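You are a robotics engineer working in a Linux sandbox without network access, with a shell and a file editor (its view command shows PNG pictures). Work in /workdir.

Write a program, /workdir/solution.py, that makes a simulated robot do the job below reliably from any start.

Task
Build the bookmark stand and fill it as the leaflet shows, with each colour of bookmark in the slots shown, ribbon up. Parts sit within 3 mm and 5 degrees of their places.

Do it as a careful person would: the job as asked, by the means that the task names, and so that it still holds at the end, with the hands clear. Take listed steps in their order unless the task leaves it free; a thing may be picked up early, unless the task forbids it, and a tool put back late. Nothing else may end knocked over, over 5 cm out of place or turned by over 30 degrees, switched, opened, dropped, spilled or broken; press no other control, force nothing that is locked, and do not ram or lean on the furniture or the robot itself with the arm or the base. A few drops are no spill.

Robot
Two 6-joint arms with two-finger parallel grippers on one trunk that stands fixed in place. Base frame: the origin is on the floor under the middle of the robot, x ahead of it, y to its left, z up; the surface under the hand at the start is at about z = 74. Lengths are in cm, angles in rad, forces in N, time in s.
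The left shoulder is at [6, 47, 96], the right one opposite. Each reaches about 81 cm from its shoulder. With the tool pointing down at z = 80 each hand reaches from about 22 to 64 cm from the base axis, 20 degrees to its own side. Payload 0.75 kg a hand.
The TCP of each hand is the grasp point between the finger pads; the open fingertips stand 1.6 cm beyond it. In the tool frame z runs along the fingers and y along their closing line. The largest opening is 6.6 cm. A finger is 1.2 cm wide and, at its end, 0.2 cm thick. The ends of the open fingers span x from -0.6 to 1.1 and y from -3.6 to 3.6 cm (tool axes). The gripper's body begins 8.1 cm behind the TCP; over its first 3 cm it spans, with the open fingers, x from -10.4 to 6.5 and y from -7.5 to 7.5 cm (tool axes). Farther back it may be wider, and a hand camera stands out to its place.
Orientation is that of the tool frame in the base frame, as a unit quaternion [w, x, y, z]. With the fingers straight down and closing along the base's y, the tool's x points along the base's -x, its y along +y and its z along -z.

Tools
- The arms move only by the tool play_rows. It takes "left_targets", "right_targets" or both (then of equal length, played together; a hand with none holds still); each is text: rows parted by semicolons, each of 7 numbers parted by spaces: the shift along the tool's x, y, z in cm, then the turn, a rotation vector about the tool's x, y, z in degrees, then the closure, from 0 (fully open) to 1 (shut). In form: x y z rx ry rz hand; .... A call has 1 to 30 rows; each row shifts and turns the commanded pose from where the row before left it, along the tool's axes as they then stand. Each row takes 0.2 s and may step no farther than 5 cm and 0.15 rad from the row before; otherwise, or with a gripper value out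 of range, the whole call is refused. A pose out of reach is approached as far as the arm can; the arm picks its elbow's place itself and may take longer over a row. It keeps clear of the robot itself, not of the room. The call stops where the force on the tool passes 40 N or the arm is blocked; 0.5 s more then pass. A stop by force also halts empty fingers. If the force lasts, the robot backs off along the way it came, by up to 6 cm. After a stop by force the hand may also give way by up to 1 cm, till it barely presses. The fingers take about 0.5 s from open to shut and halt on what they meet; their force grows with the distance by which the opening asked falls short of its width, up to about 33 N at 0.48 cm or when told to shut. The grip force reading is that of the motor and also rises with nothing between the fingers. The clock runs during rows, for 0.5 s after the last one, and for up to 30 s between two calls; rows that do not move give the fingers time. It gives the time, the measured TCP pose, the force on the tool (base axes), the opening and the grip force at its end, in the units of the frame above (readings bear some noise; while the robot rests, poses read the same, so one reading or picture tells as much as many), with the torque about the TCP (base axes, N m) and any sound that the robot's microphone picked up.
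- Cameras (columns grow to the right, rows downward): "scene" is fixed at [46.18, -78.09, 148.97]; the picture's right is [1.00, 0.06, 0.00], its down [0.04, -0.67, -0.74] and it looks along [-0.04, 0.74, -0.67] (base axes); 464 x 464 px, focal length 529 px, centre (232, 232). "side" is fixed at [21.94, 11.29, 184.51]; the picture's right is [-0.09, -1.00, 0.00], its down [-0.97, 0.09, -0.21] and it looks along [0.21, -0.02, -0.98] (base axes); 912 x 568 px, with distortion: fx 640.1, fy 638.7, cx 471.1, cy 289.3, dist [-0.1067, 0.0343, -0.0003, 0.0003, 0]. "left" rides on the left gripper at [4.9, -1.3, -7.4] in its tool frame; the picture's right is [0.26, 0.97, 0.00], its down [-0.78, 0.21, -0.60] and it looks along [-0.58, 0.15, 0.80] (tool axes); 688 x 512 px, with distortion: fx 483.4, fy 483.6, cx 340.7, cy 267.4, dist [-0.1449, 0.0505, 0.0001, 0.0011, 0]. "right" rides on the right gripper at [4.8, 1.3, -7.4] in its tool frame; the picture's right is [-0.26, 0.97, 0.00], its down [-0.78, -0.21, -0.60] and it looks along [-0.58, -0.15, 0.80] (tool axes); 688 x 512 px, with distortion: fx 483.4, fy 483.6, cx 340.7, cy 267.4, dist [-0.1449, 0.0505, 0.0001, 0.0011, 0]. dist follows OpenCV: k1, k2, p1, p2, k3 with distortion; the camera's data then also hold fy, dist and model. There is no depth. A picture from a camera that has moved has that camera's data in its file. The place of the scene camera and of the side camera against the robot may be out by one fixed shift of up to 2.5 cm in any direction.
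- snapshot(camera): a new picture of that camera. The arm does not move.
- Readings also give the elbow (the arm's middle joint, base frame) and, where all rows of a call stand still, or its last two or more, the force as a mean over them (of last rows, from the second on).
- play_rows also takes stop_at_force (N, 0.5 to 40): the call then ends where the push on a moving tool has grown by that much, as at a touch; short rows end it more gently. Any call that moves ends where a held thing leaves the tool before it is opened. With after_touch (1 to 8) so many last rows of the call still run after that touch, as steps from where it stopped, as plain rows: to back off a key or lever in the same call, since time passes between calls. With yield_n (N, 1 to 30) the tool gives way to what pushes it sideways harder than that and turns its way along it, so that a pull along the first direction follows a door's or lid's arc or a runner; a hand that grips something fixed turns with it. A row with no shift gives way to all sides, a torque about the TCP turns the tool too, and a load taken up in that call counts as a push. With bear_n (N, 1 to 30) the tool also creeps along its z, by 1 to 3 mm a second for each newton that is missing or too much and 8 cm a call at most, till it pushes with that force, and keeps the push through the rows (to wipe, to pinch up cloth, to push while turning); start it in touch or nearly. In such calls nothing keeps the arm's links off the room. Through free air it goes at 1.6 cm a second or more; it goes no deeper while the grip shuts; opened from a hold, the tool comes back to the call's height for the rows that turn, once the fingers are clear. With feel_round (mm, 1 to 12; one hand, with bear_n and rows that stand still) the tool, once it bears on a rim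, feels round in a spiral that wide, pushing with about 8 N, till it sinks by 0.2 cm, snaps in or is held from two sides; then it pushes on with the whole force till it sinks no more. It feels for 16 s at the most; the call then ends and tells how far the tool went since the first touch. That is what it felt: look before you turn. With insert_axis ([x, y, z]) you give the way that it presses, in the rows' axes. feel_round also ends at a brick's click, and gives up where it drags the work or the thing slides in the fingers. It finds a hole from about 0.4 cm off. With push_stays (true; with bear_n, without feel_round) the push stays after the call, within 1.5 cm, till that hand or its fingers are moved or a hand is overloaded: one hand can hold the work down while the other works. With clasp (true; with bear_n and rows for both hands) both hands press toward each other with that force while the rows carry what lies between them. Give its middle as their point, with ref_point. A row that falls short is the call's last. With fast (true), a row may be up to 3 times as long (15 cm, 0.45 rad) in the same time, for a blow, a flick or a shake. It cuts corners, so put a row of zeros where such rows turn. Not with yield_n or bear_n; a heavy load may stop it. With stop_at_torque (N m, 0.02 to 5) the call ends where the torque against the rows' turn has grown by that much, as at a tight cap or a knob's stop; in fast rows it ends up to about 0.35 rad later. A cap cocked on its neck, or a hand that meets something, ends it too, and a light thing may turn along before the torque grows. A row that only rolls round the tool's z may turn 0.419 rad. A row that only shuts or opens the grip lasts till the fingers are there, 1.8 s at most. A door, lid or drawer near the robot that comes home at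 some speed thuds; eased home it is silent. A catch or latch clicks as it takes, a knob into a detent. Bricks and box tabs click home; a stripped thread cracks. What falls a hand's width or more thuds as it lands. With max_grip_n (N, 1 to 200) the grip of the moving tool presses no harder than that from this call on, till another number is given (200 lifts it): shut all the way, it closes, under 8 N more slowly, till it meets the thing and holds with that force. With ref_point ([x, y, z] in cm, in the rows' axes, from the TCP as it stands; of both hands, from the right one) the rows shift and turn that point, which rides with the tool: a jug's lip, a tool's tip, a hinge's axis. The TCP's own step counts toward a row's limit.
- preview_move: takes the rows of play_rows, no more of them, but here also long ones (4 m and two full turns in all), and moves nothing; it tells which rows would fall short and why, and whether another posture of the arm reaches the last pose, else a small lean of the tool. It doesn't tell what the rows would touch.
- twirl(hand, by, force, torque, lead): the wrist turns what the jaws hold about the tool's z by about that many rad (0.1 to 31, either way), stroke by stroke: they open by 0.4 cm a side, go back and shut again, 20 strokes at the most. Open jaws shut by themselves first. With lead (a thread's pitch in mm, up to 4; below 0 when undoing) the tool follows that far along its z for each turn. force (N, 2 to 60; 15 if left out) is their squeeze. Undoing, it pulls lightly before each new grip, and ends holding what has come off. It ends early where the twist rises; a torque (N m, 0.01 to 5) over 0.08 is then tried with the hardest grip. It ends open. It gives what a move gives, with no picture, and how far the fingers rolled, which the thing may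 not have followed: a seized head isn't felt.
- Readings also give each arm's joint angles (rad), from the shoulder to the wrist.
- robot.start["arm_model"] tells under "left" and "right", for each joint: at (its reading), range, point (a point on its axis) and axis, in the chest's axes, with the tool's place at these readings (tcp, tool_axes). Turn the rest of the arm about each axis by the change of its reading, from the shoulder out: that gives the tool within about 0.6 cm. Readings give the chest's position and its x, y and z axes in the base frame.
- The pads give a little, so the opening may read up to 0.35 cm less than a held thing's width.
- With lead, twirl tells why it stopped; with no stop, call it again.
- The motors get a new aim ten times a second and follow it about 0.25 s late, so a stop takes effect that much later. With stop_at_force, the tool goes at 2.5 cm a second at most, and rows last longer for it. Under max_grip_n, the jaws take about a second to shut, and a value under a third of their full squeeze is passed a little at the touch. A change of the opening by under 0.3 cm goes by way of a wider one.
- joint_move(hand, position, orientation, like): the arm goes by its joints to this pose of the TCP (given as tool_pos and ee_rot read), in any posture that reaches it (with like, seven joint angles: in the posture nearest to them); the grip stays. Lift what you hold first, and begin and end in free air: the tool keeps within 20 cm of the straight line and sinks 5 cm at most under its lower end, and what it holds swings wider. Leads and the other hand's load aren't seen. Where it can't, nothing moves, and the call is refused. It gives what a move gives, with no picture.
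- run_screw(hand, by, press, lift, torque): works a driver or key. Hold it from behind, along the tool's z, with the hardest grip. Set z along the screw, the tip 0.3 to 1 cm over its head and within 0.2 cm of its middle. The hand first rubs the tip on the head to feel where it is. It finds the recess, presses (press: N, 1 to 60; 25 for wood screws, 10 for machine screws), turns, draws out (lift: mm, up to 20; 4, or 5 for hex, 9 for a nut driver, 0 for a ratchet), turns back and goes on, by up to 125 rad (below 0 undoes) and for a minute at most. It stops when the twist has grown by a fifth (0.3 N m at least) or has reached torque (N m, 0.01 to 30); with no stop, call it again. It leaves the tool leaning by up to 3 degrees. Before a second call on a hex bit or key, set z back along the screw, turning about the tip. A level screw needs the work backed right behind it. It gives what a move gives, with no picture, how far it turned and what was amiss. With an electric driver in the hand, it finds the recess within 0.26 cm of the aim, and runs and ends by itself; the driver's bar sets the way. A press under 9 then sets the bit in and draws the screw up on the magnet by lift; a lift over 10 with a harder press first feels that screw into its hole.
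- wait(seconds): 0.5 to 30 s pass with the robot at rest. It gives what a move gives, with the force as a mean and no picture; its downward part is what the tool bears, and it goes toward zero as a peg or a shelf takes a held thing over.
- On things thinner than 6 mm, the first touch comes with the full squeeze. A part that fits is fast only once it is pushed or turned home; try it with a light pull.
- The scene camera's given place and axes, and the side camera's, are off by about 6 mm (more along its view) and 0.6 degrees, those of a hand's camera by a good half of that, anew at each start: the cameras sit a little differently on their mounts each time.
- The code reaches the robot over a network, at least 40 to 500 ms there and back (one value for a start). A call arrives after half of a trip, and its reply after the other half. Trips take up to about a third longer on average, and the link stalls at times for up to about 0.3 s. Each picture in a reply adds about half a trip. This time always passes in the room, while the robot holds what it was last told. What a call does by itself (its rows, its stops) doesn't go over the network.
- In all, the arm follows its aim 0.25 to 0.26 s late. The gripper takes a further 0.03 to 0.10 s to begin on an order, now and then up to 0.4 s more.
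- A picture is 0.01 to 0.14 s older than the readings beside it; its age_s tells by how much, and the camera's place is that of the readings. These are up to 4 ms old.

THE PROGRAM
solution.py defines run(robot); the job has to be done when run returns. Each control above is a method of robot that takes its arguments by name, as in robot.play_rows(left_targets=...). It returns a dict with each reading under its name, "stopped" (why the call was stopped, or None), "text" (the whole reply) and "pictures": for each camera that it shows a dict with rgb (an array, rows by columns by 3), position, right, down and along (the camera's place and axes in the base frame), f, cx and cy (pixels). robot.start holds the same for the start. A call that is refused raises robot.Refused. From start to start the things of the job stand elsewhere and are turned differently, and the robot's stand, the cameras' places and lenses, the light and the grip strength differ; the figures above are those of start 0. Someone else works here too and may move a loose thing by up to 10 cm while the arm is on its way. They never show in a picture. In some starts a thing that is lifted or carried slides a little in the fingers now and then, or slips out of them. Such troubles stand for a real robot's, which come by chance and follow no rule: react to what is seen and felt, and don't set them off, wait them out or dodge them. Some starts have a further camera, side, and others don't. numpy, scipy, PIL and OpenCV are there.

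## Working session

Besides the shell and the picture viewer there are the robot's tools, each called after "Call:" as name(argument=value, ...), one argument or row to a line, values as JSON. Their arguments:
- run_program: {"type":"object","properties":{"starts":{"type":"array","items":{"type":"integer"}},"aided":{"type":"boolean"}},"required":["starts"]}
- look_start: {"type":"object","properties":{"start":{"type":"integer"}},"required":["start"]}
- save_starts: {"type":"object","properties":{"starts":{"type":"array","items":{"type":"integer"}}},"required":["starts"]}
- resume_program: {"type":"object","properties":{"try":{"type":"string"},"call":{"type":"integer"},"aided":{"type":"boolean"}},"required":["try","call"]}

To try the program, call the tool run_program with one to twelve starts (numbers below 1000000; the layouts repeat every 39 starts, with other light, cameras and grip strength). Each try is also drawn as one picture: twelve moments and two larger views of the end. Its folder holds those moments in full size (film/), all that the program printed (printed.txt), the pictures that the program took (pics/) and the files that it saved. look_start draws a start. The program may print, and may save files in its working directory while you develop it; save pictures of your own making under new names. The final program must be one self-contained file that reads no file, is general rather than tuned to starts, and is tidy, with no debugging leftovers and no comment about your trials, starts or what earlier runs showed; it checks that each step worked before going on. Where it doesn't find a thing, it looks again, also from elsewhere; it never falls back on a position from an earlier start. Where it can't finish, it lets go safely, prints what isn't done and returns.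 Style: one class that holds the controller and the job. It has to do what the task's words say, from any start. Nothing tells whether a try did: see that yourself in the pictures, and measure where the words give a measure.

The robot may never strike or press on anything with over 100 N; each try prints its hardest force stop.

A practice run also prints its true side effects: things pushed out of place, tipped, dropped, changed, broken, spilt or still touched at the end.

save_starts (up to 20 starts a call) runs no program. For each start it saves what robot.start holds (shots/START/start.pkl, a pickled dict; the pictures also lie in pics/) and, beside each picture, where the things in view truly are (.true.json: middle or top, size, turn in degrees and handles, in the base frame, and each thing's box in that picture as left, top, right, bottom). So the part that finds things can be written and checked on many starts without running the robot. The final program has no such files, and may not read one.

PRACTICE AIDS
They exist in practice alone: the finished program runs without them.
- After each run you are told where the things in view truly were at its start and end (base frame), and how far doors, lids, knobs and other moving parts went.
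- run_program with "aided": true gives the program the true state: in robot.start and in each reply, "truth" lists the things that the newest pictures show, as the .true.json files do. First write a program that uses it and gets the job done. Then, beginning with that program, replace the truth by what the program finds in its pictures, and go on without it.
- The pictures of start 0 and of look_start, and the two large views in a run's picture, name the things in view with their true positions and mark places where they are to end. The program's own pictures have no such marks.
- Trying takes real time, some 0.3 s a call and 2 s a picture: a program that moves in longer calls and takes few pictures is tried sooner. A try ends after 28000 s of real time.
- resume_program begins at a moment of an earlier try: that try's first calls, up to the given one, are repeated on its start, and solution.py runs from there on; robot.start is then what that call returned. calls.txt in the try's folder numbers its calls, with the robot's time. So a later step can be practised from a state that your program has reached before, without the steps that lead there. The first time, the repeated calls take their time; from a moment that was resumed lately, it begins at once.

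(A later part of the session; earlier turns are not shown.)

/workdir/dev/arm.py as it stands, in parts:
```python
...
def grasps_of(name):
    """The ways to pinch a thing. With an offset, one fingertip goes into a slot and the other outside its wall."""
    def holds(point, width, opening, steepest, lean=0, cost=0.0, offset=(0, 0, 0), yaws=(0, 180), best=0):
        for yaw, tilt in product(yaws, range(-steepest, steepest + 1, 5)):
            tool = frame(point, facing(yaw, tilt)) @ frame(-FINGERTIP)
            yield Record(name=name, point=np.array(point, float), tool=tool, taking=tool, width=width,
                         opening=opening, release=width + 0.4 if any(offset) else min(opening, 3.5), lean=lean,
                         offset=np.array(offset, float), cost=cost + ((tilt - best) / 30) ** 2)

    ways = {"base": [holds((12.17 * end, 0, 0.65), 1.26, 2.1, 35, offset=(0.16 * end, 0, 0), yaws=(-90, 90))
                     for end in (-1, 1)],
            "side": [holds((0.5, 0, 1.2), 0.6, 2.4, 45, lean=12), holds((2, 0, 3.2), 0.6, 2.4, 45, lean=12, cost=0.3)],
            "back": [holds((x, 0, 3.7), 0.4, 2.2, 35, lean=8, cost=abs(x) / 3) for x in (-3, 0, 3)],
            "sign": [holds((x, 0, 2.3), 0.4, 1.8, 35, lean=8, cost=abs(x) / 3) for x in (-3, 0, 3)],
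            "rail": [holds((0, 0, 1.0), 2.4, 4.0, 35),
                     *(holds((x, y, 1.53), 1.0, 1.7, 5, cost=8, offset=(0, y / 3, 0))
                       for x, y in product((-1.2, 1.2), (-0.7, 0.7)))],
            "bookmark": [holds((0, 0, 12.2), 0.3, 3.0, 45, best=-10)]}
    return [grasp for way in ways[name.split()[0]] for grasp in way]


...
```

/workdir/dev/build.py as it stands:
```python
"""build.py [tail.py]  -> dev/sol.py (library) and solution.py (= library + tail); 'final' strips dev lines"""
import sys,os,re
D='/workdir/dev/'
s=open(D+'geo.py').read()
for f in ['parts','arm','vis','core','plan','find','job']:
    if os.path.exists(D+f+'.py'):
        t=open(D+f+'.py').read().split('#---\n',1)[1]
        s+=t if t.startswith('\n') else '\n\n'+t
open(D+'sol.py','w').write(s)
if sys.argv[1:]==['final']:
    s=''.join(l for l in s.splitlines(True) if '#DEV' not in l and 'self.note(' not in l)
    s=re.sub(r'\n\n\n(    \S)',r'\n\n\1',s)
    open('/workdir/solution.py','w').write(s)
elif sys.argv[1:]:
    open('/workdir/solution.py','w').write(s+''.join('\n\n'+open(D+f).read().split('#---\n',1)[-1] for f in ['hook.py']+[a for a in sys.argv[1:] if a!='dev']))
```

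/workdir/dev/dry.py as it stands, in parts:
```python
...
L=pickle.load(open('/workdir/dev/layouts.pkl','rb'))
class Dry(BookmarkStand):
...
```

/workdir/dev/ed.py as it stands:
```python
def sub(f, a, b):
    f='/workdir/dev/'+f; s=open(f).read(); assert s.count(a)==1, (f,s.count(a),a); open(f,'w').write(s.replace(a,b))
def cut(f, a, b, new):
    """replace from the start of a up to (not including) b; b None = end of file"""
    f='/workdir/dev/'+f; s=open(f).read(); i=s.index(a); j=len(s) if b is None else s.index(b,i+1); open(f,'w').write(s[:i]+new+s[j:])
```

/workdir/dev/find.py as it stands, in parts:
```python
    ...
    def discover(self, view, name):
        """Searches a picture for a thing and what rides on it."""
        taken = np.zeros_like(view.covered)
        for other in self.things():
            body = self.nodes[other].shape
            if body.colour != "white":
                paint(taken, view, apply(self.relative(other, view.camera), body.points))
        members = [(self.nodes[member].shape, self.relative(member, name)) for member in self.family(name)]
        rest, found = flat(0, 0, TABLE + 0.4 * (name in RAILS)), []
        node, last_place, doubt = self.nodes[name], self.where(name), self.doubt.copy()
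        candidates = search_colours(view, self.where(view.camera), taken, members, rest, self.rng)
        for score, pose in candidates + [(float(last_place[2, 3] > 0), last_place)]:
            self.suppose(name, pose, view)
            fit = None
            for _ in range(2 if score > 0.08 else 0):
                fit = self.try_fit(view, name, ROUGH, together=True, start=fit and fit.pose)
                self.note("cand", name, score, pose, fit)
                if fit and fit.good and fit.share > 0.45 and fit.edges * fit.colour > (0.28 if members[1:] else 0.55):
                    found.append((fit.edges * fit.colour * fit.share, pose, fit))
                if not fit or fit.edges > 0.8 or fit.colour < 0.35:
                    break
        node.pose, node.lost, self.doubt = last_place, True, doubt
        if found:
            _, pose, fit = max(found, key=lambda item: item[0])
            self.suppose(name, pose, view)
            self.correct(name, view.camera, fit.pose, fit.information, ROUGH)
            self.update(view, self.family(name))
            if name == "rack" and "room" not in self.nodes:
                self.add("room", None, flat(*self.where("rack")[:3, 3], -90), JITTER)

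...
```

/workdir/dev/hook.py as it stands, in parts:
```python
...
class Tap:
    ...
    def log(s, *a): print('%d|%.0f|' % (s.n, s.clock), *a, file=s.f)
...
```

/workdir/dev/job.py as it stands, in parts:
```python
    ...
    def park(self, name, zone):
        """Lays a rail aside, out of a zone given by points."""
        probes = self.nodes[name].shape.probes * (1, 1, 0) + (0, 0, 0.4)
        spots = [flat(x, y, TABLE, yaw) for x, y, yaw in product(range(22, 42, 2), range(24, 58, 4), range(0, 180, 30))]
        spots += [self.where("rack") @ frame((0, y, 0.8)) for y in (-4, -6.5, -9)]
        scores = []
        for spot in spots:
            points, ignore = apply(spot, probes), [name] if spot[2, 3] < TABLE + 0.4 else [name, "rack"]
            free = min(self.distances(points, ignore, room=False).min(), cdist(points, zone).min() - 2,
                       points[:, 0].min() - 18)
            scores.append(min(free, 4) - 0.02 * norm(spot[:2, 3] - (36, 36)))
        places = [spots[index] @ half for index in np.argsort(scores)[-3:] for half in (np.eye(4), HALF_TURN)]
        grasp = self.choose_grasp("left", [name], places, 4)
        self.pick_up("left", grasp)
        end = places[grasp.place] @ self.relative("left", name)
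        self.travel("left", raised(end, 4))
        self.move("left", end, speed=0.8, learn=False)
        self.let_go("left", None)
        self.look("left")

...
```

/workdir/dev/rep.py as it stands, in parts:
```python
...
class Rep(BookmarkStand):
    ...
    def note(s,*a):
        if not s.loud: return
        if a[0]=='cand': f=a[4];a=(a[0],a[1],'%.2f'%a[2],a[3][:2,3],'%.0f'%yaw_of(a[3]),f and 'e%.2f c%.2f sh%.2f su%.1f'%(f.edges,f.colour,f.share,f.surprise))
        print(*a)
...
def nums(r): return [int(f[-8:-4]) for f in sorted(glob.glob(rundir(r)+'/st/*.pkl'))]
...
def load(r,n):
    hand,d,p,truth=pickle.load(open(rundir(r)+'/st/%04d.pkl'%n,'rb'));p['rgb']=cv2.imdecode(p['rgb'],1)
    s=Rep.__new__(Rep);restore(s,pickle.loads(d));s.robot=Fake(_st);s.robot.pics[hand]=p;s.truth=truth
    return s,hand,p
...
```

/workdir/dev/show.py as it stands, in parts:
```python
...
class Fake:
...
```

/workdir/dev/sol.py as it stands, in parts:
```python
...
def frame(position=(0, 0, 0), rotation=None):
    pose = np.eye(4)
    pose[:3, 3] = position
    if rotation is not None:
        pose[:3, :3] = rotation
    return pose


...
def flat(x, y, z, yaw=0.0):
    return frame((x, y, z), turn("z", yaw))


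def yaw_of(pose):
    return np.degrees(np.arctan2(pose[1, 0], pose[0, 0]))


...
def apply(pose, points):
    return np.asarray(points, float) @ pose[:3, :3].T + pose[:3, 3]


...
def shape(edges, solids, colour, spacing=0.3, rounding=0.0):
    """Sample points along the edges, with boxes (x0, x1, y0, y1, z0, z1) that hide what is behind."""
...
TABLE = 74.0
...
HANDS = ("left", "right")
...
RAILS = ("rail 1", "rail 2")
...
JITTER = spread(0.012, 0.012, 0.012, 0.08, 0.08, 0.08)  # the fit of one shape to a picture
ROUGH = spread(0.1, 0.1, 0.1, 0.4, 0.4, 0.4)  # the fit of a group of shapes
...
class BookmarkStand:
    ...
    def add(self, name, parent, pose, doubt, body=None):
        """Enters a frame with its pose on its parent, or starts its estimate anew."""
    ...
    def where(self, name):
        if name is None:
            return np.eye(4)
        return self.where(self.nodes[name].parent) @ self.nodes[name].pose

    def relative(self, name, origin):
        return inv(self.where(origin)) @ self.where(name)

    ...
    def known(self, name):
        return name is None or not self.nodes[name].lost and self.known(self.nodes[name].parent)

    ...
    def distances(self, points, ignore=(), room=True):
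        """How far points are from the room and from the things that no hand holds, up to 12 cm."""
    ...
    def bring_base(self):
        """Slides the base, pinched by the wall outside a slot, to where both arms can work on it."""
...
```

```bash
cd /workdir/dev; cat > d15.py <<'E'
"""jumps of loose things in truth"""
import glob,sys,pickle,numpy as np,re
for d in sorted(sum((glob.glob('/workdir/runs/%s_*'%r) for r in sys.argv[1:]),[])):
    ns=[(int(l.split('|')[0]),l.split('the ')[1].split(' has')[0]) for l in open(d+'/log.txt') if 'TROUBLE' in l and 'has moved' in l]
    fs=sorted(glob.glob(d+'/st/*.pkl'))
    for n,name in ns:
        key='slotted rail' if 'rail' in name else 'stand base' if name=='base' else 'wood parts board'
        seq=[]
        for f in fs:
            m=int(f[-8:-4])
            if n-60<m<n+14:
                for t in pickle.load(open(f,'rb'))[3] or []:
                    if t['name']==key:
                        c=(*np.round(t['centre'],0).astype(int).tolist(),int(t['yaw']))
                        if not any(np.abs(np.subtract(c,x[1]))[:2].max()<1.5 for x in seq): seq.append((m,c))
        print(d[14:],n,name,[x for x in seq][-4:])
E
python3 d15.py 026 027 028 029 030
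```

```text
027_start30 142 rail 2 [(87, (30, 30, 75, 74)), (87, (41, 36, 76, 81)), (120, (31, 4, 84, -89)), (123, (33, 4, 83, -89))]
029_start37 141 rail 2 [(87, (38, 36, 75, 90)), (87, (51, 28, 76, -90)), (141, (41, 43, 75, 90))]
029_start38 32 base []
030_start79 138 rail 1 [(86, (35, 33, 75, -67)), (86, (51, 28, 76, -90)), (118, (32, 4, 84, 88)), (121, (34, 3, 83, 88))]
030_start80 152 rail 1 [(94, (34, 40, 75, -149)), (94, (46, 22, 76, -90)), (132, (31, 4, 84, -90)), (152, (41, 24, 76, -87))]
030_start81 128 rail 2 [(69, (34, 36, 75, -90)), (69, (51, 28, 76, -90)), (128, (26, 32, 75, -91))]
030_start81 177 rail 2 [(119, (51, 28, 76, -90)), (128, (26, 32, 75, -91)), (159, (32, 4, 84, 88)), (162, (34, 4, 83, 88))]
030_start82 22 rail 2 [(1, (34, 0, 75, 57)), (1, (43, 33, 76, 53))]
030_start82 42 base []
030_start83 161 rail 2 [(106, (51, 28, 76, -90)), (138, (32, 4, 84, 88)), (141, (34, 4, 83, 88)), (161, (35, 43, 75, 60))]
030_start88 14 rail 1 [(1, (50, 18, 76, -89)), (1, (35, 19, 75, 77)), (14, (30, 15, 75, 79))]
030_start89 139 rail 2 [(81, (40, 32, 76, -90)), (81, (26, 25, 75, 56)), (119, (31, 4, 85, -89))]
```

```bash
cd /workdir/dev; export OMP_NUM_THREADS=1; cat > e.py <<'E'
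from ed import *
sub('arm.py','''"rail": [holds((0, 0, 1.0), 2.4, 4.0, 35),''','''"rail": [*(holds((x, 0, 1.0), 2.4, 4.0, 35, lean=12, cost=abs(x)) for x in (-4, 0, 4)),''')
E
python3 e.py; cat > mc2.py <<'E'
import sys
args=sys.argv[1:];sys.argv=sys.argv[:1]
from dry import *
import copy
rng=np.random.default_rng(1)
for k in map(int,args):
    st=pickle.load(open(f'/workdir/shots/{k}/start.pkl','rb'));bad=[];tot=0
    for i in range(400):
        if tot>=8: break
        if i==0 or fresh:
            s=Dry(Fake(copy.deepcopy(st)));s.out=[];s.rows=0;r=0;fresh=False
            for c,T in L[k]:
                if c=='orange': r+=1
                n={'pine':'base','orange':'rail %d'%r,'rack':'rack','holder':'holder'}.get(c)
                if n: s.add(n,None,T,ROUGH)
            s.add('room',None,s.where('rack'),JITTER)
        n=['base',min(RAILS,key=lambda n:s.where(n)[1,3]+s.where(n)[0,3])][tot%2]
        T=s.where(n)
        a=rng.uniform(0,6.28);d=rng.uniform(5,10);P=frame((d*np.cos(a),d*np.sin(a),0))@T
        P=flat(*P[:2,3],TABLE,yaw_of(P))
        pts=apply(P,s.nodes[n].shape.probes*(1,1,0)+(0,0,.4))
        if s.distances(pts,[n],room=True).min()<.3: continue
        tot+=1;s.add(n,None,P,ROUGH);fresh=True
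        try: s.bring_base()
        except Trouble as e: bad.append('%s %.0f,%.0f,%.0f (%s)'%(n,*P[:2,3],yaw_of(P)%180,str(e)[-26:]))
    if bad: print(k,tot,'; '.join(bad),flush=True)
E
python3 build.py dev; time (python3 mc2.py $(seq 0 2 38) > /tmp/a.txt & python3 mc2.py $(seq 1 2 38) > /tmp/b.txt; wait); cat /tmp/a.txt /tmp/b.txt | sort -n;  (python3 mc.py 6 8 11 16 17 19  > /tmp/a.txt & python3 mc.py 23 25 30 31 33 38 > /tmp/b.txt; wait); cat /tmp/a.txt /tmp/b.txt | sort -n
```

```text
2 8 base 55,-11,89 (the base is out of reach)
24 8 base 59,-0,81 (the base is out of reach)
6 40,38,90: 0/14  | 34,34,90: 0/14 
8 37,47,70: 0/14  | 46,43,90: 0/14 
11 40,32,90: 0/14  | P 30,36,90: 1/14 22,42
16 P 30,36,90: 2/14 22,36 22,37 | 40,31,93: 0/14 
17 P 30,36,90: 1/14 23,40 | 46,32,90: 0/14 
19 29,39,91: 1/14 23,46 | 46,38,90: 0/14 
23 P 30,36,90: 2/14 20,35 20,37 | 46,32,90: 0/14 
25 43,39,100: 0/14  | P 32,40,90: 0/14 
30 P 30,36,90: 3/14 21,36 22,42 22,42 | 41,36,81: 0/14 
31 P 40,56,0: 1/14 43,63 | 35,37,118: 0/14 
33 37,34,125: 0/14  | P 40,52,180: 5/14 39,60 38,61 44,59 42,61 38,61
38 P 30,36,90: 1/14 22,39 | 46,28,90: 0/14 
real	2m35.671s
user	4m33.083s
sys	0m1.077s
```

```bash
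cd /workdir/dev; export OMP_NUM_THREADS=1; cat > e.py <<'E'
from ed import *
sub('job.py','''scores.append(min(free, 4) - 0.02 * norm(spot[:2, 3] - (36, 36)))''','''scores.append(min(free, 2.4 + free / 8) - 0.1 * max(norm(spot[:2, 3] - (42, 34)), 9))''')
sub('job.py','''"""Lays a rail aside, out of a zone given by points."""''','''"""Lays a rail aside, out of a zone given by points, where the arm has room to take it again."""''')
E
python3 e.py; python3 build.py dev;  (python3 mc.py 2 3 4 5 10 11 12 16 17 21  > /tmp/a.txt & python3 mc.py 23 24 25 26 30 31 32 33 34 38 > /tmp/b.txt; wait); cat /tmp/a.txt /tmp/b.txt | sort -n; sed -n '/^def rack_shape/,/^def [a-qs-z]/p' parts.py
```

```text
2 P 38,44,0: 0/14  | 46,22,90: 0/14 
3 P 36,40,90: 0/14  | 51,28,90: 0/14 
4 P 32,36,60: 0/14  | 43,33,53: 0/14 
5 P 36,40,90: 0/14  | 51,28,90: 0/14 
10 P 34,44,60: 0/14  | P 45,28,91: 0/14 
11 40,32,90: 0/14  | P 32,36,90: 0/14 
12 36,35,52: 0/14  | P 32,44,60: 0/14 
16 P 32,36,90: 0/14  | 40,31,93: 0/14 
17 P 32,36,90: 0/14  | 46,32,90: 0/14 
21 46,38,80: 0/14  | P 32,44,90: 0/14 
23 P 32,36,90: 2/14 22,35 22,37 | 46,32,90: 0/14 
24 P 36,40,90: 0/14  | 51,28,90: 0/14 
25 43,39,100: 0/14  | P 34,36,90: 0/14 
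26 49,31,90: 0/14  | P 36,40,90: 0/14 
30 P 32,36,90: 0/14  | 41,36,81: 0/14 
31 P 40,56,0: 2/14 45,64 45,63 | 35,37,118: 0/14 
32 45,28,90: 0/14  | P 36,40,90: 0/14 
33 37,34,125: 0/14  | P 40,52,180: 2/14 42,58 42,60
34 P 38,44,0: 1/14 39,53 | 46,22,90: 0/14 
38 P 32,36,90: 0/14  | 46,28,90: 0/14 
def rack_shape():
    clips = [(x - 1, x + 1, y + d - 0.3, y + d + 0.3, 0.8, 2.0)
             for x in (-7, 7) for y in (0.8, 5.0) for d in (-0.58, 0.58)]
    return blocks_shape([(-14, 14, -11, 11, 0, 0.8), (-12.7, 12.7, 8.3, 10.5, 0.8, 3.8)] + clips)


def holder_shape():
```

```bash
cd /workdir/dev; export OMP_NUM_THREADS=1; cat > e.py <<'E'
from ed import *
sub('find.py','''                self.note("cand", name, score, pose, fit)
                if fit and fit.good and fit.share > 0.45 and fit.edges * fit.colour > (0.28 if members[1:] else 0.55):
                    found.append((fit.edges * fit.colour * fit.share, pose, fit))
                if not fit or fit.edges > 0.8 or fit.colour < 0.35:
                    break
''','''                self.note("cand", name, score, pose, fit)
                if not fit or any(norm((inv(twin) @ fit.pose)[:3, 3] * (0.1, 1, 1)) < 1.5 for twin in twins):
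                    break
                if fit.good and fit.share > 0.45 and fit.edges * fit.colour > (0.28 if members[1:] else 0.55):
                    found.append((fit.edges * fit.colour * fit.share, pose, fit))
                if fit.edges > 0.8 or fit.colour < 0.35:
                    break
''')
sub('find.py','''        rest, found = flat(0, 0, TABLE + 0.4 * (name in RAILS)), []
''','''        twins = [self.relative(rail, view.camera) for rail in RAILS if name in RAILS and self.known(rail)]
        rest, found = flat(0, 0, TABLE + 0.4 * (name in RAILS)), []
''')
E
python3 e.py; python3 build.py dev; V=1 python3 rep.py 030_81:132 | cut -c1-300; ./lg 030_82 | sed -n '/STEP left side/,/STEP back board/p' | head -90
```

```text
cand rail 2 0.61 [25.04 32.25] -91 e0.98 c0.92 sh0.67 su0.8
cand rail 2 0.52 [25.07 32.18] 89 e0.98 c0.92 sh0.67 su0.8
cand rail 2 0.49 [45.02 27.77] -88 e0.45 c0.67 sh1.00 su5.0
cand rail 2 0.49 [45.02 27.77] -88 e0.92 c0.90 sh1.00 su2.7
cand rail 2 1.00 [33.82 36.05] 90 e0.26 c0.00 sh1.00 su0.4
132 left rack 0.70/0.78/219; rail 1 0.91/0.91/171; sign 0.73/0.94/89; base 0.66/0.90/11; side 2 0.84/0.71/43; back board 0.81/0.54/28; holder 0.71/0.87/14; bm5 0.87/0.50/8; rail 2 0.98/0.92/151
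130 STEP left side
130 grasp side 2 1.758 [.5 0. 1.2] 10 -.216 12.001
132 refit rack [-.14 1.53 .06 .14 .56 -.25] .774 .671
136 at grasp [-.18 -.02 -.01 -.19 -.23 -.14]
137 width .55 [-.14 -.09 -.08 .24 -.03 -.29]
143 refit side 2 [-.2 .09 .15 1.8 .43 -5.57] .693 .543
143 in hand [-.23 -.02 -.12 -1.11 -.08 -.17]
145 refit side 2 [.37 -.09 -.17 -2.37 -.61 4.79] .719 .687
146 refit side 2 [-.32 .11 .14 2.36 .58 -4.62] .615 .468
146 hover [-.31 .18 1.48 -.31 .21 1.42] [.1 .07 .08 .31 .27 .3]
147 settled [.02 .02 1.36 .02 .01 1.34] [0. 0. 0.]
148 entry 1.0 [.12 -.15 .93 .12 -.13 .98] [-.5, 3.1, 10.2]
150 seen [.61 -.3 .66 .6 -.19 .91]
154 settled [-.22 .34 1.42 -.22 .27 1.43] [-.3 .12 0.]
155 entry 1.0 [-.24 -.02 .82 -.24 -.04 .84] [1.2, -.3, 4.0]
156 seen [-.18 .03 .81 -.18 .08 .87]
159 refit side 2 [-.26 0. .04 -2.12 1.7 -1.38] .632 .464
161 settled [-.2 .19 1.38 -.2 .19 1.35] [-.21 .1 0.]
162 entry 1.0 [-.15 .02 .86 -.15 .03 .89] [-1.0, .6, 9.9]
164 seen [.24 -.12 .64 .23 .01 .9]
165 settled [-.29 -0. 1.49 -.29 0. 1.5] [-.33 .12 0.]
166 entry 1.0 [-.18 -.06 .78 -.18 -.01 .81] [.3, 1.0, 5.7]
168 seen [-.14 -.29 .81 -.15 .05 .81]
172 refit side 2 [-.47 .14 .15 1.49 .12 -4.94] .665 .567
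172 in hand [-.18 .01 -.12 -.1 -1.16 -.11]
174 refit side 2 [.28 -.07 -.02 1.48 -.54 3.72] .673 .621
175 refit side 2 [-.28 .05 .05 -.95 .32 -3.92] .651 .556
175 hover [-0. -.02 1.64 -0. .03 1.65] [.11 .16 .08 .3 .26 .35]
175 settled [-0. -.02 1.64 -0. .03 1.65] [0. 0. 0.]
176 entry 1.0 [.12 -.12 .94 .12 -.08 .95] [-4.0, 2.2, 9.3]
178 refit side 2 [.34 -.02 .05 2.64 -1.34 2.35] .587 .564
178 seen [.58 -.25 .8 .57 .09 .99]
181 settled [-.26 .12 1.49 -.26 .04 1.49] [-.29 .04 0.]
182 entry 1.0 [-.14 -.14 .95 -.14 -.12 .97] [-2.2, 4.9, 10.6]
184 seen [0. -.22 .76 -0. -.18 .93]
187 refit side 2 [-.35 .04 .04 -.77 .55 -3.5] .574 .552
189 settled [-.2 .19 1.43 -.2 .18 1.43] [-.29 .14 0.]
190 entry 1.0 [-.14 -.03 .96 -.14 -.01 .99] [-3.3, 4.0, 9.4]
192 refit side 2 [.34 -.05 .02 2.2 -1.76 1.44] .529 .517
192 seen [.39 -.16 .75 .38 .03 1.07]
194 settled [-.48 .06 1.53 -.48 .09 1.53] [-.48 .18 0.]
195 entry 1.0 [-.49 .1 .94 -.49 .11 .97] [-2.6, 3.4, 9.1]
196 seen [-.69 .1 .83 -.69 .2 .81]
200 refit side 2 [.14 .15 -.2 .29 -.29 -4.67] .652 .639
200 in hand [-.13 0. -.11 .15 -4.68 -.23]
203 hover [-.1 -.07 1.6 -.1 -0. 1.72] [.03 .05 .04 .26 .18 .25]
204 settled [-.15 .07 1.4 -.15 .06 1.36] [0. 0. 0.]
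205 entry 1.0 [.17 -.06 .91 .17 0. .93] [-1.3, 1.7, 9.0]
207 seen [.25 -.19 .89 .25 -.08 1.03]
211 settled [-.1 .05 1.43 -.1 -.03 1.45] [-.12 .07 0.]
212 entry 1.0 [-.16 -.02 .88 -.16 -.02 .91] [-1.3, 3.7, 11.8]
214 seen [-.13 -.1 .96 -.13 -.04 .99]
219 settled [-.02 .24 1.4 -.02 .13 1.41] [-.06 .1 0.]
220 entry 1.0 [.18 -.13 .97 .18 -.11 1.04] [-.3, 3.4, 10.1]
222 seen [.17 -.14 .9 .17 -0. .99]
223 settled [-.19 .04 1.58 -.19 .05 1.56] [-.14 .14 0.]
224 entry 1.0 [-.25 .11 1. -.25 .1 .98] [-4.4, 4.1, 12.1]
225 seen [-.19 .02 .96 -.19 .17 1.08]
229 refit side 2 [-.24 .05 -.07 .24 -.49 -4.36] .671 .547
229 in hand [-.07 .01 -.11 .08 -6.82 -.27]
231 refit side 2 [.09 .03 -.02 -.21 .68 4.22] .836 .773
232 refit side 2 [-.03 .03 -.02 .19 -.71 -4.16] .66 .593
232 hover [-.07 -.29 1.71 -.07 -.31 1.71] [.09 .06 .05 .27 .28 .31]
233 settled [-.02 -.03 1.46 -.02 .01 1.47] [0. 0. 0.]
234 entry 1.0 [.1 -.09 .97 .1 -.07 .97] [-2.3, 1.4, 9.6]
236 seen [.47 -.24 .84 .46 -.06 .98]
239 settled [-.29 .2 1.52 -.29 .16 1.49] [-.23 .08 0.]
240 entry 1.0 [-.28 .11 .93 -.28 .08 .92] [-3.3, 3.3, 12.0]
241 seen [-.32 .09 .9 -.32 .23 1.03]
244 refit side 2 [-.07 -0. .01 -.24 -.15 -4.02] .598 .581
246 settled [-.08 .02 1.38 -.08 -.03 1.36] [-.07 -0. 0.]
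247 entry 1.0 [.1 -.21 1.02 .1 -.19 1.05] [-1.9, 5.5, 9.6]
248 seen [.43 -.29 .85 .42 -.1 1.04]
252 settled [-.14 .21 1.24 -.14 .17 1.25] [-.28 .1 0.]
253 entry 1.0 [-.07 -.06 .87 -.07 -.02 .92] [.0, 1.2, 10.2]
255 seen [-.22 -.18 .96 -.23 -.02 .94]
256 TROUBLE the side 2 does not go in
262 refit side 2 [-0. .02 .08 -.42 .01 -3.82] .725 .555
262 in hand [-.03 .01 -.1 -.07 -8.3 -.45]
264 refit side 2 [.23 -.07 -.09 -.15 -.44 3.85] .821 .686
265 refit side 2 [.13 .07 -.12 -.04 -.57 -3.79] .683 .401
265 hover [.24 .06 1.36 .24 .08 1.45] [.1 .06 .07 .27 .33 .31]
266 settled [.07 -.02 1.3 .07 .08 1.31] [0. 0. 0.]
267 entry 1.0 [.17 -.2 .77 .17 -.16 .8] [-.6, -.9, 6.0]
268 seen [.33 -.26 .66 .33 -.07 .89]
272 settled [-.17 .37 1.25 -.17 .31 1.22] [-.16 .08 0.]
273 entry 1.0 [-.09 -.04 .71 -.09 0. .72] [.1, 1.2, 11.7]
275 seen [-.09 -.14 .82 -.1 .06 .83]
278 refit side 2 [-.2 .01 .09 .2 -.11 -3.32] .71 .636
280 settled [-.08 .1 1.41 -.08 .04 1.39] [-.12 .1 0.]
```

```bash
cd /workdir/dev; export OMP_NUM_THREADS=1; ./lg 030_82 | sed -n '1,/STEP left side/p' | cut -c1-120; K=0.9 C=2 python3 rep.py 030_82:142 143 231 232
```

```text
2 STEP sort_bookmarks
10 refit rail 1 [1.01 -1.26 .02 .09 .2 .09] .513 .37
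12 refit rack [2.27 -.23 .21 .32 -.64 -.02] .629 .6
12 refit base [2.3 -3.1 .02 .14 -.08 .49] .926 .798
18 colours 0 [2 0 3 1 1 3 0 2] [.7 .65 .68 .82 .49 .64 .58 .56]
20 colours 50 [2 0 3 1 1 3 0 2] [.76 .71 .74 .87 .53 .68 .64 .64]
20 STEP bring_base
20 slide left 1.285 .338
20 grasp rail 2 .0 [0. 0. 1.] 0 60.0 .0
22 refit rail 2 [1.23 -.3 .27 .49 -.51 -8.75] .951 .625
22 TROUBLE the rail 2 has moved
24 slide left 1.255 .338
24 grasp rail 2 .0 [0. 0. 1.] 0 60.0 .0
30 at grasp [-.08 -0. -.03 0. -.11 -.03]
31 width 2.3 [-.2 0. -.01 -.16 -.17 .08]
42 refit rack [-.1 1.31 .67 -.42 .45 -9.53] .409 .329
42 TROUBLE the base has moved
48 refit rail 1 [-.81 1.2 -0. .13 .03 .25] .955 .871
48 slide right .522 .143
58 at grasp [.06 .13 -.24 -.08 -.01 -.01]
60 width 1.22 [.14 -.08 .17 -.05 .5 .37]
68 refit rack [-2.71 1.04 .03 -.04 .09 8.29] .598 .581
68 refit rail 1 [.48 .02 .09 .17 -.8 8.53] .856 .763
68 refit rail 2 [-.62 -1.1 -.02 .6 -.69 8.01] .837 .763
68 STEP right side
68 grasp side 1 1.142 [.5 0. 1.2] 20 -.578 4.0
70 refit rack [-1.27 -.03 -.08 .83 -.3 -7.79] .616 .604
72 at grasp [.27 .14 .05 -.05 .14 .12]
75 width .55 [-0. -.02 .02 .19 .12 .62]
82 refit side 1 [-.61 .2 .23 1.41 1.85 -4.23] .803 .507
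82 in hand [-.14 -0. -.02 -.56 .14 -.36]
84 refit side 1 [.67 -.33 -.1 -2.57 -3.17 1.96] .583 .404
85 refit side 1 [-.41 .18 .09 2.46 2.68 -2.4] .763 .559
85 hover [.2 -.27 1.57 .2 -.22 1.55] [.13 .07 .1 .3 .32 .33]
87 settled [.02 .05 1.22 .02 .06 1.21] [0. 0. 0.]
88 entry 1.0 [.04 .16 .87 .04 .2 .89] [-2.6, 10.4, 6.2]
90 seen [.55 -.13 .61 .53 .02 1.03]
93 settled [-.25 0. 1.51 -.25 -.04 1.51] [-.27 .03 0.]
94 entry 1.0 [-.16 -.05 .98 -.16 -.03 1.01] [-1.4, 3.6, 5.0]
96 seen [-.1 -.26 1.01 -.1 -.17 1.03]
99 refit side 1 [-.27 .11 -.01 1.56 2.33 -2.39] .854 .721
102 settled [-.33 .17 1.07 -.33 .13 1.06] [-.22 .14 0.]
103 entry 1.0 [-.25 .04 .8 -.25 .01 .81] [-1.7, 3.7, 3.7]
104 seen [.09 -.13 .67 .07 -.02 1.05]
107 settled [-.28 .26 1.15 -.28 .23 1.15] [-.26 .17 0.]
108 entry 1.0 [-.08 .05 .99 -.08 .1 1.01] [-3.4, 8.6, 3.1]
110 seen [.01 -.16 .96 .01 -.06 .96]
114 in hand [-.1 0. -.05 -.24 .01 -.49]
118 refit side 1 [.22 -.07 .13 -2.58 -1.54 4.78] .59 .401
119 hover [.17 -.44 1.57 .14 .15 1.73] [.36 .15 .25 1.08 .56 .49]
121 settled [-.03 -.09 1.43 -.03 -.09 1.41] [0. 0. 0.]
122 entry 1.0 [.05 .01 .79 .05 -0. .83] [-.1, 5.5, 4.4]
124 seen [.15 .15 .23 .15 .14 .18]
125 down [.33 -.37 .04 .33 -.38 .09] [.5, .0, 1.9]
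126 seen [.35 -.08 .08 .35 -.04 .06]
130 PLACED right side [.12 -.04 -.05 .03 .08 .25]
130 STEP left side
```

View /workdir/my/m.jpg

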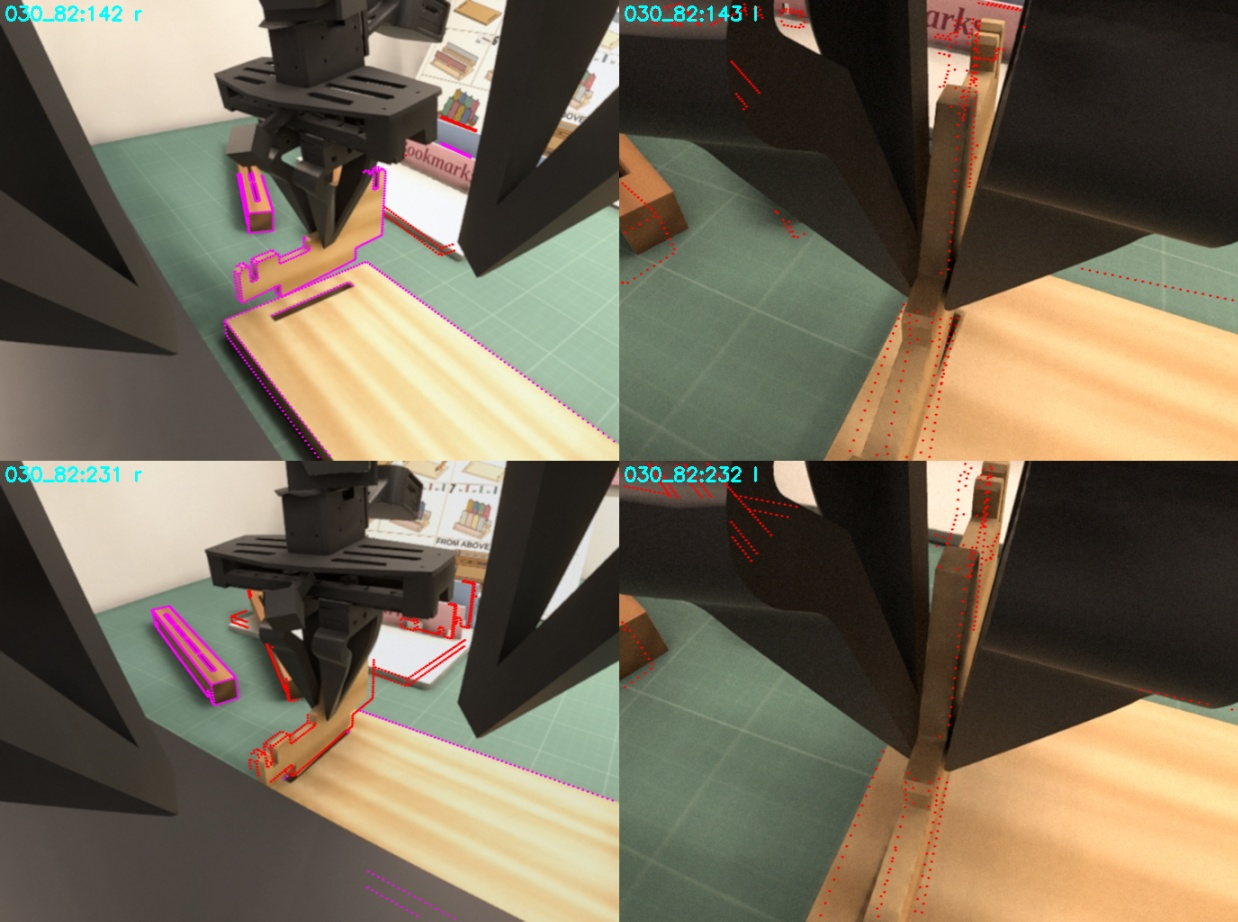

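```bash
cd /workdir/dev; export OMP_NUM_THREADS=1; grep -E '^([0-9]|1[0-9]|2[0-2])\|' ../runs/030_start82/log.txt | grep -v cand | cut -c1-520; python3 -c "
from rep import *
for n in nums('030_82')[:14]+nums('030_82')[20::40]:
    s,h,p=load('030_82',n)
    print(n,h[0],*[np.degrees(s.arms[k].offsets).round(1) for k in HANDS],np.degrees(np.sqrt(np.diag(s.doubt)[s.nodes['left joints'].block])).round(1),np.degrees(s.arms['left'].angles).round(0))
"
```

```text
2|0| STEP sort_bookmarks
5|6| SEE l 
5|6| SEE l rack 0.63/0.57/0.73/169/0.8(-0.8 -2.3 -0.0 y-7 t0/0); side 2 0.64/0.53/0.84/207/0.7(-1.8 -3.4 -0.0 y-7 t0/0); side 1 0.71/0.59/0.71/203/0.6(-0.0 -3.5 -0.0 y-7 t0/0); back board 0.87/0.70/0.92/94/0.6(-0.9 -2.9 -0.0 y-7 t0/0); sign 0.84/0.66/0.89/77/0.9(-0.8 -2.4 0.0 y-7 t0/1)
5|6| SEE l rail 1 0.93/0.80/0.93/205/0.6(-0.2 -0.9 0.3 y-7 t5/4)
8|15| SEE r 
8|15| SEE r holder 0.50/0.45/0.84/137/0.9(1.0 0.4 0.0 y2 t0/0); bm6 0.87/0.82/0.90/80/1.1(0.9 0.6 -0.0 y2 t1/1); bm7 0.50/0.46/0.89/82/0.9(1.1 0.5 0.0 y2 t1/1); bm2 0.64/0.58/0.90/84/0.7(0.8 0.4 0.0 y2 t1/0); bm5 0.80/0.60/0.88/66/0.8(0.9 0.6 0.0 y2 t1/1); bm3 0.77/0.67/0.84/72/0.9(1.0 0.4 0.0 y2 t1/0); bm1 0.68/0.51/0.84/67/1.4(0.7 0.4 -0.0 y2 t1/2); bm8 0.59/0.31/0.91/28/0.8(1.2 0.7 -0.0 y2 t1/1); bm4 0.69/0.50/0.99/18/0.4(1.1 0.4 0.0 y2 t1/0)
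10|21| SEE l !holder 0.22/0.16/0.45/77/1.9(1.1 0.6 0.0 y2 t0/0); rack 0.38/0.25/0.45/102/0.5; !rail 1 0.26/0.14/0.00/80/0.3(-0.3 -1.3 0.3 y-8 t5/4); !sign 0.45/0.44/0.64/33/0.3(-1.1 -3.0 0.0 y-8 t0/1); !bm1 0.43/0.42/0.66/72/1.8(0.8 0.5 -0.0 y2 t1/2); !back board 0.10/0.18/0.49/21/0.1(-1.1 -3.6 -0.0 y-8 t0/0); !bm2 0.27/0.23/0.82/52/0.7(0.9 0.5 0.0 y2 t1/0); !bm5 0.24/0.13/0.85/70/1.5(0.9 0.8 0.0 y2 t1/1); !bm6 0.29/0.28/0.81/61/2.4(1.0 0.8 -0.0 y2 t1/1); !bm3 0.46/0.45/0.85/66/2.1(1.1 0.6 0.0 y2 t1/0); !side 1 0.6
10|21| refit rail 1 [ 1.01 -1.26  0.02  0.09  0.2   0.09] 0.513 0.37
10|21| SEE l rail 1 0.50/0.37/0.36/95/0.6(1.3 -1.5 0.4 y-8 t5/4)
10|21| SEE l base 0.79/0.62/0.94/130/1.0(-2.6 -2.9 -0.0 y-8 t0/0)
10|21| SEE l rail 2 0.97/0.87/0.81/223/0.1(-1.5 -0.3 0.2 y-8 t0/0)
12|28| SEE l !rack 0.27/0.19/0.33/104/3.6; !side 1 0.15/0.06/0.19/173/1.0(-0.2 -4.3 -0.0 y-8 t0/0); !side 2 0.18/0.15/0.60/166/0.7(-2.2 -4.2 -0.0 y-8 t0/0); rail 1 0.69/0.07/0.77/159/3.3(1.3 -1.6 0.3 y-8 t5/4); sign 0.57/0.13/0.78/58/1.6(-1.0 -3.1 0.0 y-8 t0/1); !base 0.28/0.28/0.34/74/1.1(-2.5 -2.9 0.0 y-8 t0/0); !back board 0.38/0.15/0.71/55/0.4(-1.1 -3.7 -0.0 y-8 t0/0); !rail 2 0.16/0.13/0.20/59/0.3(-1.4 -0.4 0.2 y-8 t0/0)
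12|28| refit rack [ 2.27 -0.23  0.21  0.32 -0.64 -0.02] 0.629 0.6
12|28| SEE l rack 0.46/0.41/0.66/109/0.6; side 1 0.61/0.58/0.68/174/1.1(-0.7 -6.3 -0.0 y-8 t0/0); side 2 0.53/0.45/0.79/169/1.6(-2.6 -6.2 0.0 y-8 t0/0); sign 0.70/0.66/0.97/79/0.3(-1.5 -5.1 0.0 y-8 t0/1); back board 0.56/0.52/0.89/56/0.4(-1.6 -5.7 0.0 y-8 t0/0)
12|28| refit base [ 2.3  -3.1   0.02  0.14 -0.08  0.49] 0.926 0.798
12|28| SEE l base 0.92/0.80/0.96/62/0.2(-5.8 -4.8 -0.0 y-7 t0/0)
14|33| SEE r !rack 0.12/0.13/0.22/76/0.7; !side 2 0.14/0.08/0.50/179/2.0(-2.6 -6.1 0.0 y-8 t0/0); !base 0.09/0.03/0.26/141/0.2(-5.8 -4.8 -0.0 y-7 t0/0); !rail 2 0.24/0.10/0.46/170/3.1(-1.5 -0.4 0.2 y-7 t0/0); !side 1 0.21/0.15/0.58/127/1.9(-0.7 -6.2 -0.0 y-8 t0/0); !rail 1 0.32/0.29/0.75/39/3.0(1.1 -1.4 0.3 y-8 t5/4); !back board 0.16/0.17/0.44/73/0.7(-1.6 -5.6 0.0 y-7 t0/0); !sign 0.15/0.13/0.51/69/0.2(-1.5 -5.1 0.0 y-8 t0/1)
14|33| SEE r rack 0.42/0.38/0.71/121/0.7; !side 2 0.39/0.32/0.91/156/0.4(-0.4 1.7 0.0 y2 t0/0); !side 1 0.38/0.31/0.86/133/0.2(-0.8 1.7 -0.0 y2 t0/0); !back board 0.45/0.40/0.77/71/0.4(-0.5 1.6 0.0 y2 t0/0); !sign 0.40/0.39/0.84/62/0.6(-0.5 1.4 0.0 y2 t0/1)
14|33| SEE r base 0.79/0.66/0.90/95/1.0(0.4 1.4 0.0 y2 t0/0)
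14|33| SEE r rail 2 0.99/0.82/0.77/159/0.5(0.2 0.7 -0.1 y2 t0/1)
16|43| SEE r base 0.54/0.45/0.41/50/3.1(0.2 0.7 0.0 y1 t0/0)
16|43| SEE r holder 0.54/0.49/0.85/139/0.8(0.2 0.3 0.0 y1 t0/0); bm7 0.61/0.59/0.87/77/0.3(0.2 0.4 0.0 y1 t1/1); bm6 0.70/0.63/0.92/74/1.1(0.1 0.4 0.0 y1 t1/1); bm2 0.73/0.65/0.89/78/1.4(0.1 0.3 0.0 y1 t1/1); bm3 0.71/0.62/0.88/79/1.7(0.2 0.3 -0.0 y1 t1/1); bm1 0.60/0.44/0.61/77/0.4(0.1 0.3 -0.0 y1 t1/1); bm5 0.61/0.46/0.75/73/0.4(0.1 0.4 0.0 y1 t1/1); bm8 0.78/0.54/0.92/78/1.2(0.3 0.4 -0.0 y1 t1/1); bm4 0.80/0.67/0.94/80/0.5(0.2 0.3 0.0 y1 t1/1)
18|48| SEE r holder 0.51/0.40/0.86/144/0.6(0.1 0.2 0.0 y1 t0/0); bm3 0.85/0.72/0.85/99/1.1(0.1 0.2 -0.0 y1 t1/1); !bm7 0.39/0.34/0.83/86/0.8(0.2 0.2 0.0 y1 t1/1); bm2 0.64/0.52/0.93/85/0.8(0.1 0.2 0.0 y1 t1/1); bm4 0.68/0.50/0.97/83/1.2(0.1 0.2 -0.0 y1 t1/1); bm1 0.65/0.47/0.95/81/0.9(0.1 0.2 0.0 y1 t1/1); bm5 0.70/0.58/0.76/78/0.8(0.1 0.2 0.0 y1 t1/1); bm8 0.69/0.50/0.91/77/0.7(0.2 0.3 0.0 y1 t1/1); bm6 0.75/0.70/0.88/73/0.5(0.1 0.3 0.0 y1 t1/1); base 0.65/0.50/0.86/44/1.4(0.1 0.4 0.0 y0 t0/0)
18|48| colours 0 [2 0 3 1 1 3 0 2] [0.7  0.65 0.68 0.82 0.49 0.64 0.58 0.56]
20|52| SEE r holder 0.59/0.56/0.84/122/1.5(0.1 0.1 -0.0 y1 t0/0); rack 0.62/0.60/0.67/52/1.2; bm3 0.68/0.36/0.80/115/1.2(0.1 0.2 -0.0 y0 t1/1); bm4 0.77/0.64/0.94/114/0.8(0.1 0.2 -0.0 y0 t1/1); bm2 0.80/0.64/0.92/104/0.5(0.1 0.2 0.0 y0 t1/1); bm7 0.76/0.53/0.83/106/1.3(0.1 0.2 0.0 y0 t1/1); !side 2 0.39/0.31/0.93/99/0.3(-0.1 0.4 -0.0 y0 t0/0); bm1 0.76/0.63/0.78/94/1.0(0.1 0.1 0.0 y1 t1/1); bm6 0.64/0.43/0.61/82/0.6(0.0 0.2 -0.0 y0 t1/1); !side 1 0.44/0.42/0.88/83/0.4(-0.1 0.4 -0.0 y0 t0/0); bm5 0.66/0.47/0.63/80/0
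20|52| colours 50 [2 0 3 1 1 3 0 2] [0.76 0.71 0.74 0.87 0.53 0.68 0.64 0.64]
20|52| STEP bring_base
20|52| slide left 1.285 0.338
20|52| grasp rail 2 0.0 [0. 0. 1.] 0 60.0 0.0
22|59| SEE l !rail 2 0.20/0.11/0.67/119/1.7(-0.0 0.2 0.1 y0 t0/1); !base 0.28/0.30/0.69/35/2.3(0.1 0.3 0.0 y0 t0/0)
22|59| refit rail 2 [ 1.23 -0.3   0.27  0.49 -0.51 -8.75] 0.951 0.625
22|59| SEE l rail 2 0.95/0.52/0.93/136/0.5(-0.9 -0.6 0.2 y-8 t0/0)
22|59| TROUBLE the rail 2 has moved
1 l [0. 0. 0. 0. 0. 0.] [0. 0. 0. 0. 0. 0.] [0.9 0.5 0.7 2.3 1.4 1. ] [-54.  28. -30.  -0.  93. -54.]
2 r [-0. -0.  0.  0. -0.  0.] [0. 0. 0. 0. 0. 0.] [0.9 0.5 0.7 2.3 1.4 1. ] [-54.  28. -30.   0.  93. -54.]
5 l [-0. -0.  0.  0. -0.  0.] [-0. -0. -0.  0.  0. -0.] [0.9 0.5 0.7 2.3 1.4 1. ] [-26. -12.  11.   0.  90. -11.]
8 r [ 0.6 -0.1 -0.2 -2.  -0.7 -0. ] [-0. -0. -0.  0.  0. -0.] [0.7 0.5 0.6 0.5 0.7 1. ] [-26. -12.  10.   0.  90. -11.]
10 l [ 0.6 -0.1 -0.2 -2.  -0.7 -0. ] [ 1.   0.1  0.3 -3.2 -0.5 -0. ] [0.7 0.5 0.6 0.5 0.7 1. ] [-60.  12. -12.   3.  90. -17.]
12 l [ 0.1 -0.5  0.1 -2.  -0.8  0.5] [ 1.1  0.2  0.2 -3.2 -0.6 -0.3] [0.5 0.4 0.6 0.4 0.6 0.5] [-31. -36.  28.   2. 102.   7.]
14 r [ 0.  -0.4  0.4 -2.4 -1.4  0.3] [ 1.1  0.3  0.2 -3.3 -0.7 -0.5] [0.5 0.3 0.5 0.3 0.6 0.5] [-32. -36.  28.   2. 102.   7.]
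16 r [-0.1 -0.4  0.4 -2.4 -1.5  0.3] [ 1.2  0.4  0.1 -3.3 -0.2 -0.4] [0.5 0.3 0.5 0.3 0.6 0.5] [-32. -36.  28.   2. 102.   7.]
18 r [-0.6 -0.4  0.4 -2.4 -1.5  0.4] [ 1.   0.1  0.2 -2.2  0.4  0.5] [0.4 0.3 0.5 0.3 0.6 0.5] [-32. -36.  28.   2. 102.   7.]
20 r [-0.8 -0.4  0.4 -2.5 -1.5  0.4] [ 0.9 -0.1  0.3 -2.1  0.5  0.8] [0.4 0.3 0.5 0.3 0.6 0.5] [-32. -36.  28.   2. 102.   7.]
22 l [-0.8 -0.4  0.4 -2.5 -1.5  0.4] [ 0.9 -0.1  0.2 -2.   0.6  0.8] [0.4 0.3 0.5 0.3 0.6 0.5] [-59.  47. -36.   3.  81.  63.]
26 l [-0.8 -0.3  0.4 -2.4 -1.6  0.4] [ 1.  -0.1  0.2 -2.   0.6  0.8] [0.4 0.3 0.5 0.3 0.6 0.5] [-60.  46. -35.   3.  80.  70.]
28 l [-1.  -0.3  0.4 -2.4 -1.4  0.3] [ 1.  -0.1  0.2 -2.   0.6  0.8] [0.4 0.3 0.5 0.3 0.6 0.5] [-60.  52. -31.   2.  71.  70.]
40 l [-0.8 -0.2  0.8 -2.5 -2.   0.4] [ 1.  -0.1  0.2 -2.   0.6  0.8] [0.4 0.3 0.5 0.2 0.4 0.4] [-12.  13.  38.   2.  40. -74.]
70 l [-0.8  0.1  0.7 -2.4 -2.4  0.5] [ 0.3 -0.1  0.3 -2.   0.6  0.7] [0.4 0.2 0.4 0.2 0.3 0.4] [ -7.  53. -46. -17.  79.  87.]
196 r [ 0.2  0.1 -0.1 -2.5 -1.6 -0.2] [ 0.2  0.   0.3 -2.   0.5  0.9] [0.3 0.2 0.2 0.1 0.2 0.4] [-56.  22.  26.   8.  38. -58.]
314 r [ 0.5 -0.   0.1 -2.7 -1.8 -0.6] [ 0.2  0.1  0.2 -2.   0.5  1. ] [0.3 0.2 0.2 0.1 0.2 0.4] [-54.  25.  21.   4.  43. -51.]
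427 r [ 0.6  0.   0.  -2.7 -1.9 -1. ] [ 0.2  0.1  0.2 -2.   0.5  1. ] [0.3 0.2 0.2 0.1 0.2 0.4] [ -56.   40.  -19.    1.   72. -142.]
545 r [ 0.5  0.1 -0.1 -2.7 -1.9 -1.9] [ 0.2  0.1  0.1 -2.   0.6  1. ] [0.3 0.2 0.2 0.1 0.1 0.3] [-69.  34.  -1.   2.  58.  28.]
670 l [ 0.5  0.2 -0.  -2.6 -1.9 -2.3] [ 0.3  0.2  0.  -2.   0.6  1. ] [0.3 0.2 0.2 0.1 0.1 0.3] [-92. -18.  49.  37.  50. -64.]
781 l [ 0.5 -0.3 -0.6 -2.5 -1.5 -3.1] [ 0.2  0.1  0.3 -2.   0.5  1.1] [0.3 0.1 0.1 0.1 0.1 0.3] [-89.   2.  23.  29.  52. -43.]
885 r [ 0.4 -0.4 -0.3 -2.2 -1.7 -3.7] [ 0.3  0.   0.4 -2.1  0.4  1.2] [0.3 0.1 0.1 0.1 0.1 0.3] [-31.  21. -18. -17.  91. 121.]
982 l [ 0.4 -0.4 -0.1 -2.1 -1.7 -4. ] [ 0.3  0.   0.4 -2.1  0.4  1.2] [0.3 0.1 0.1 0.1 0.1 0.3] [-60. -14.  31.   2.  53.   8.]
1090 l [ 0.4 -0.4  0.  -2.  -1.9 -4.2] [ 0.2  0.   0.5 -2.   0.3  1.3] [0.3 0.1 0.1 0.  0.1 0.3] [-38.  32. -35. -17.  97. 117.]
```

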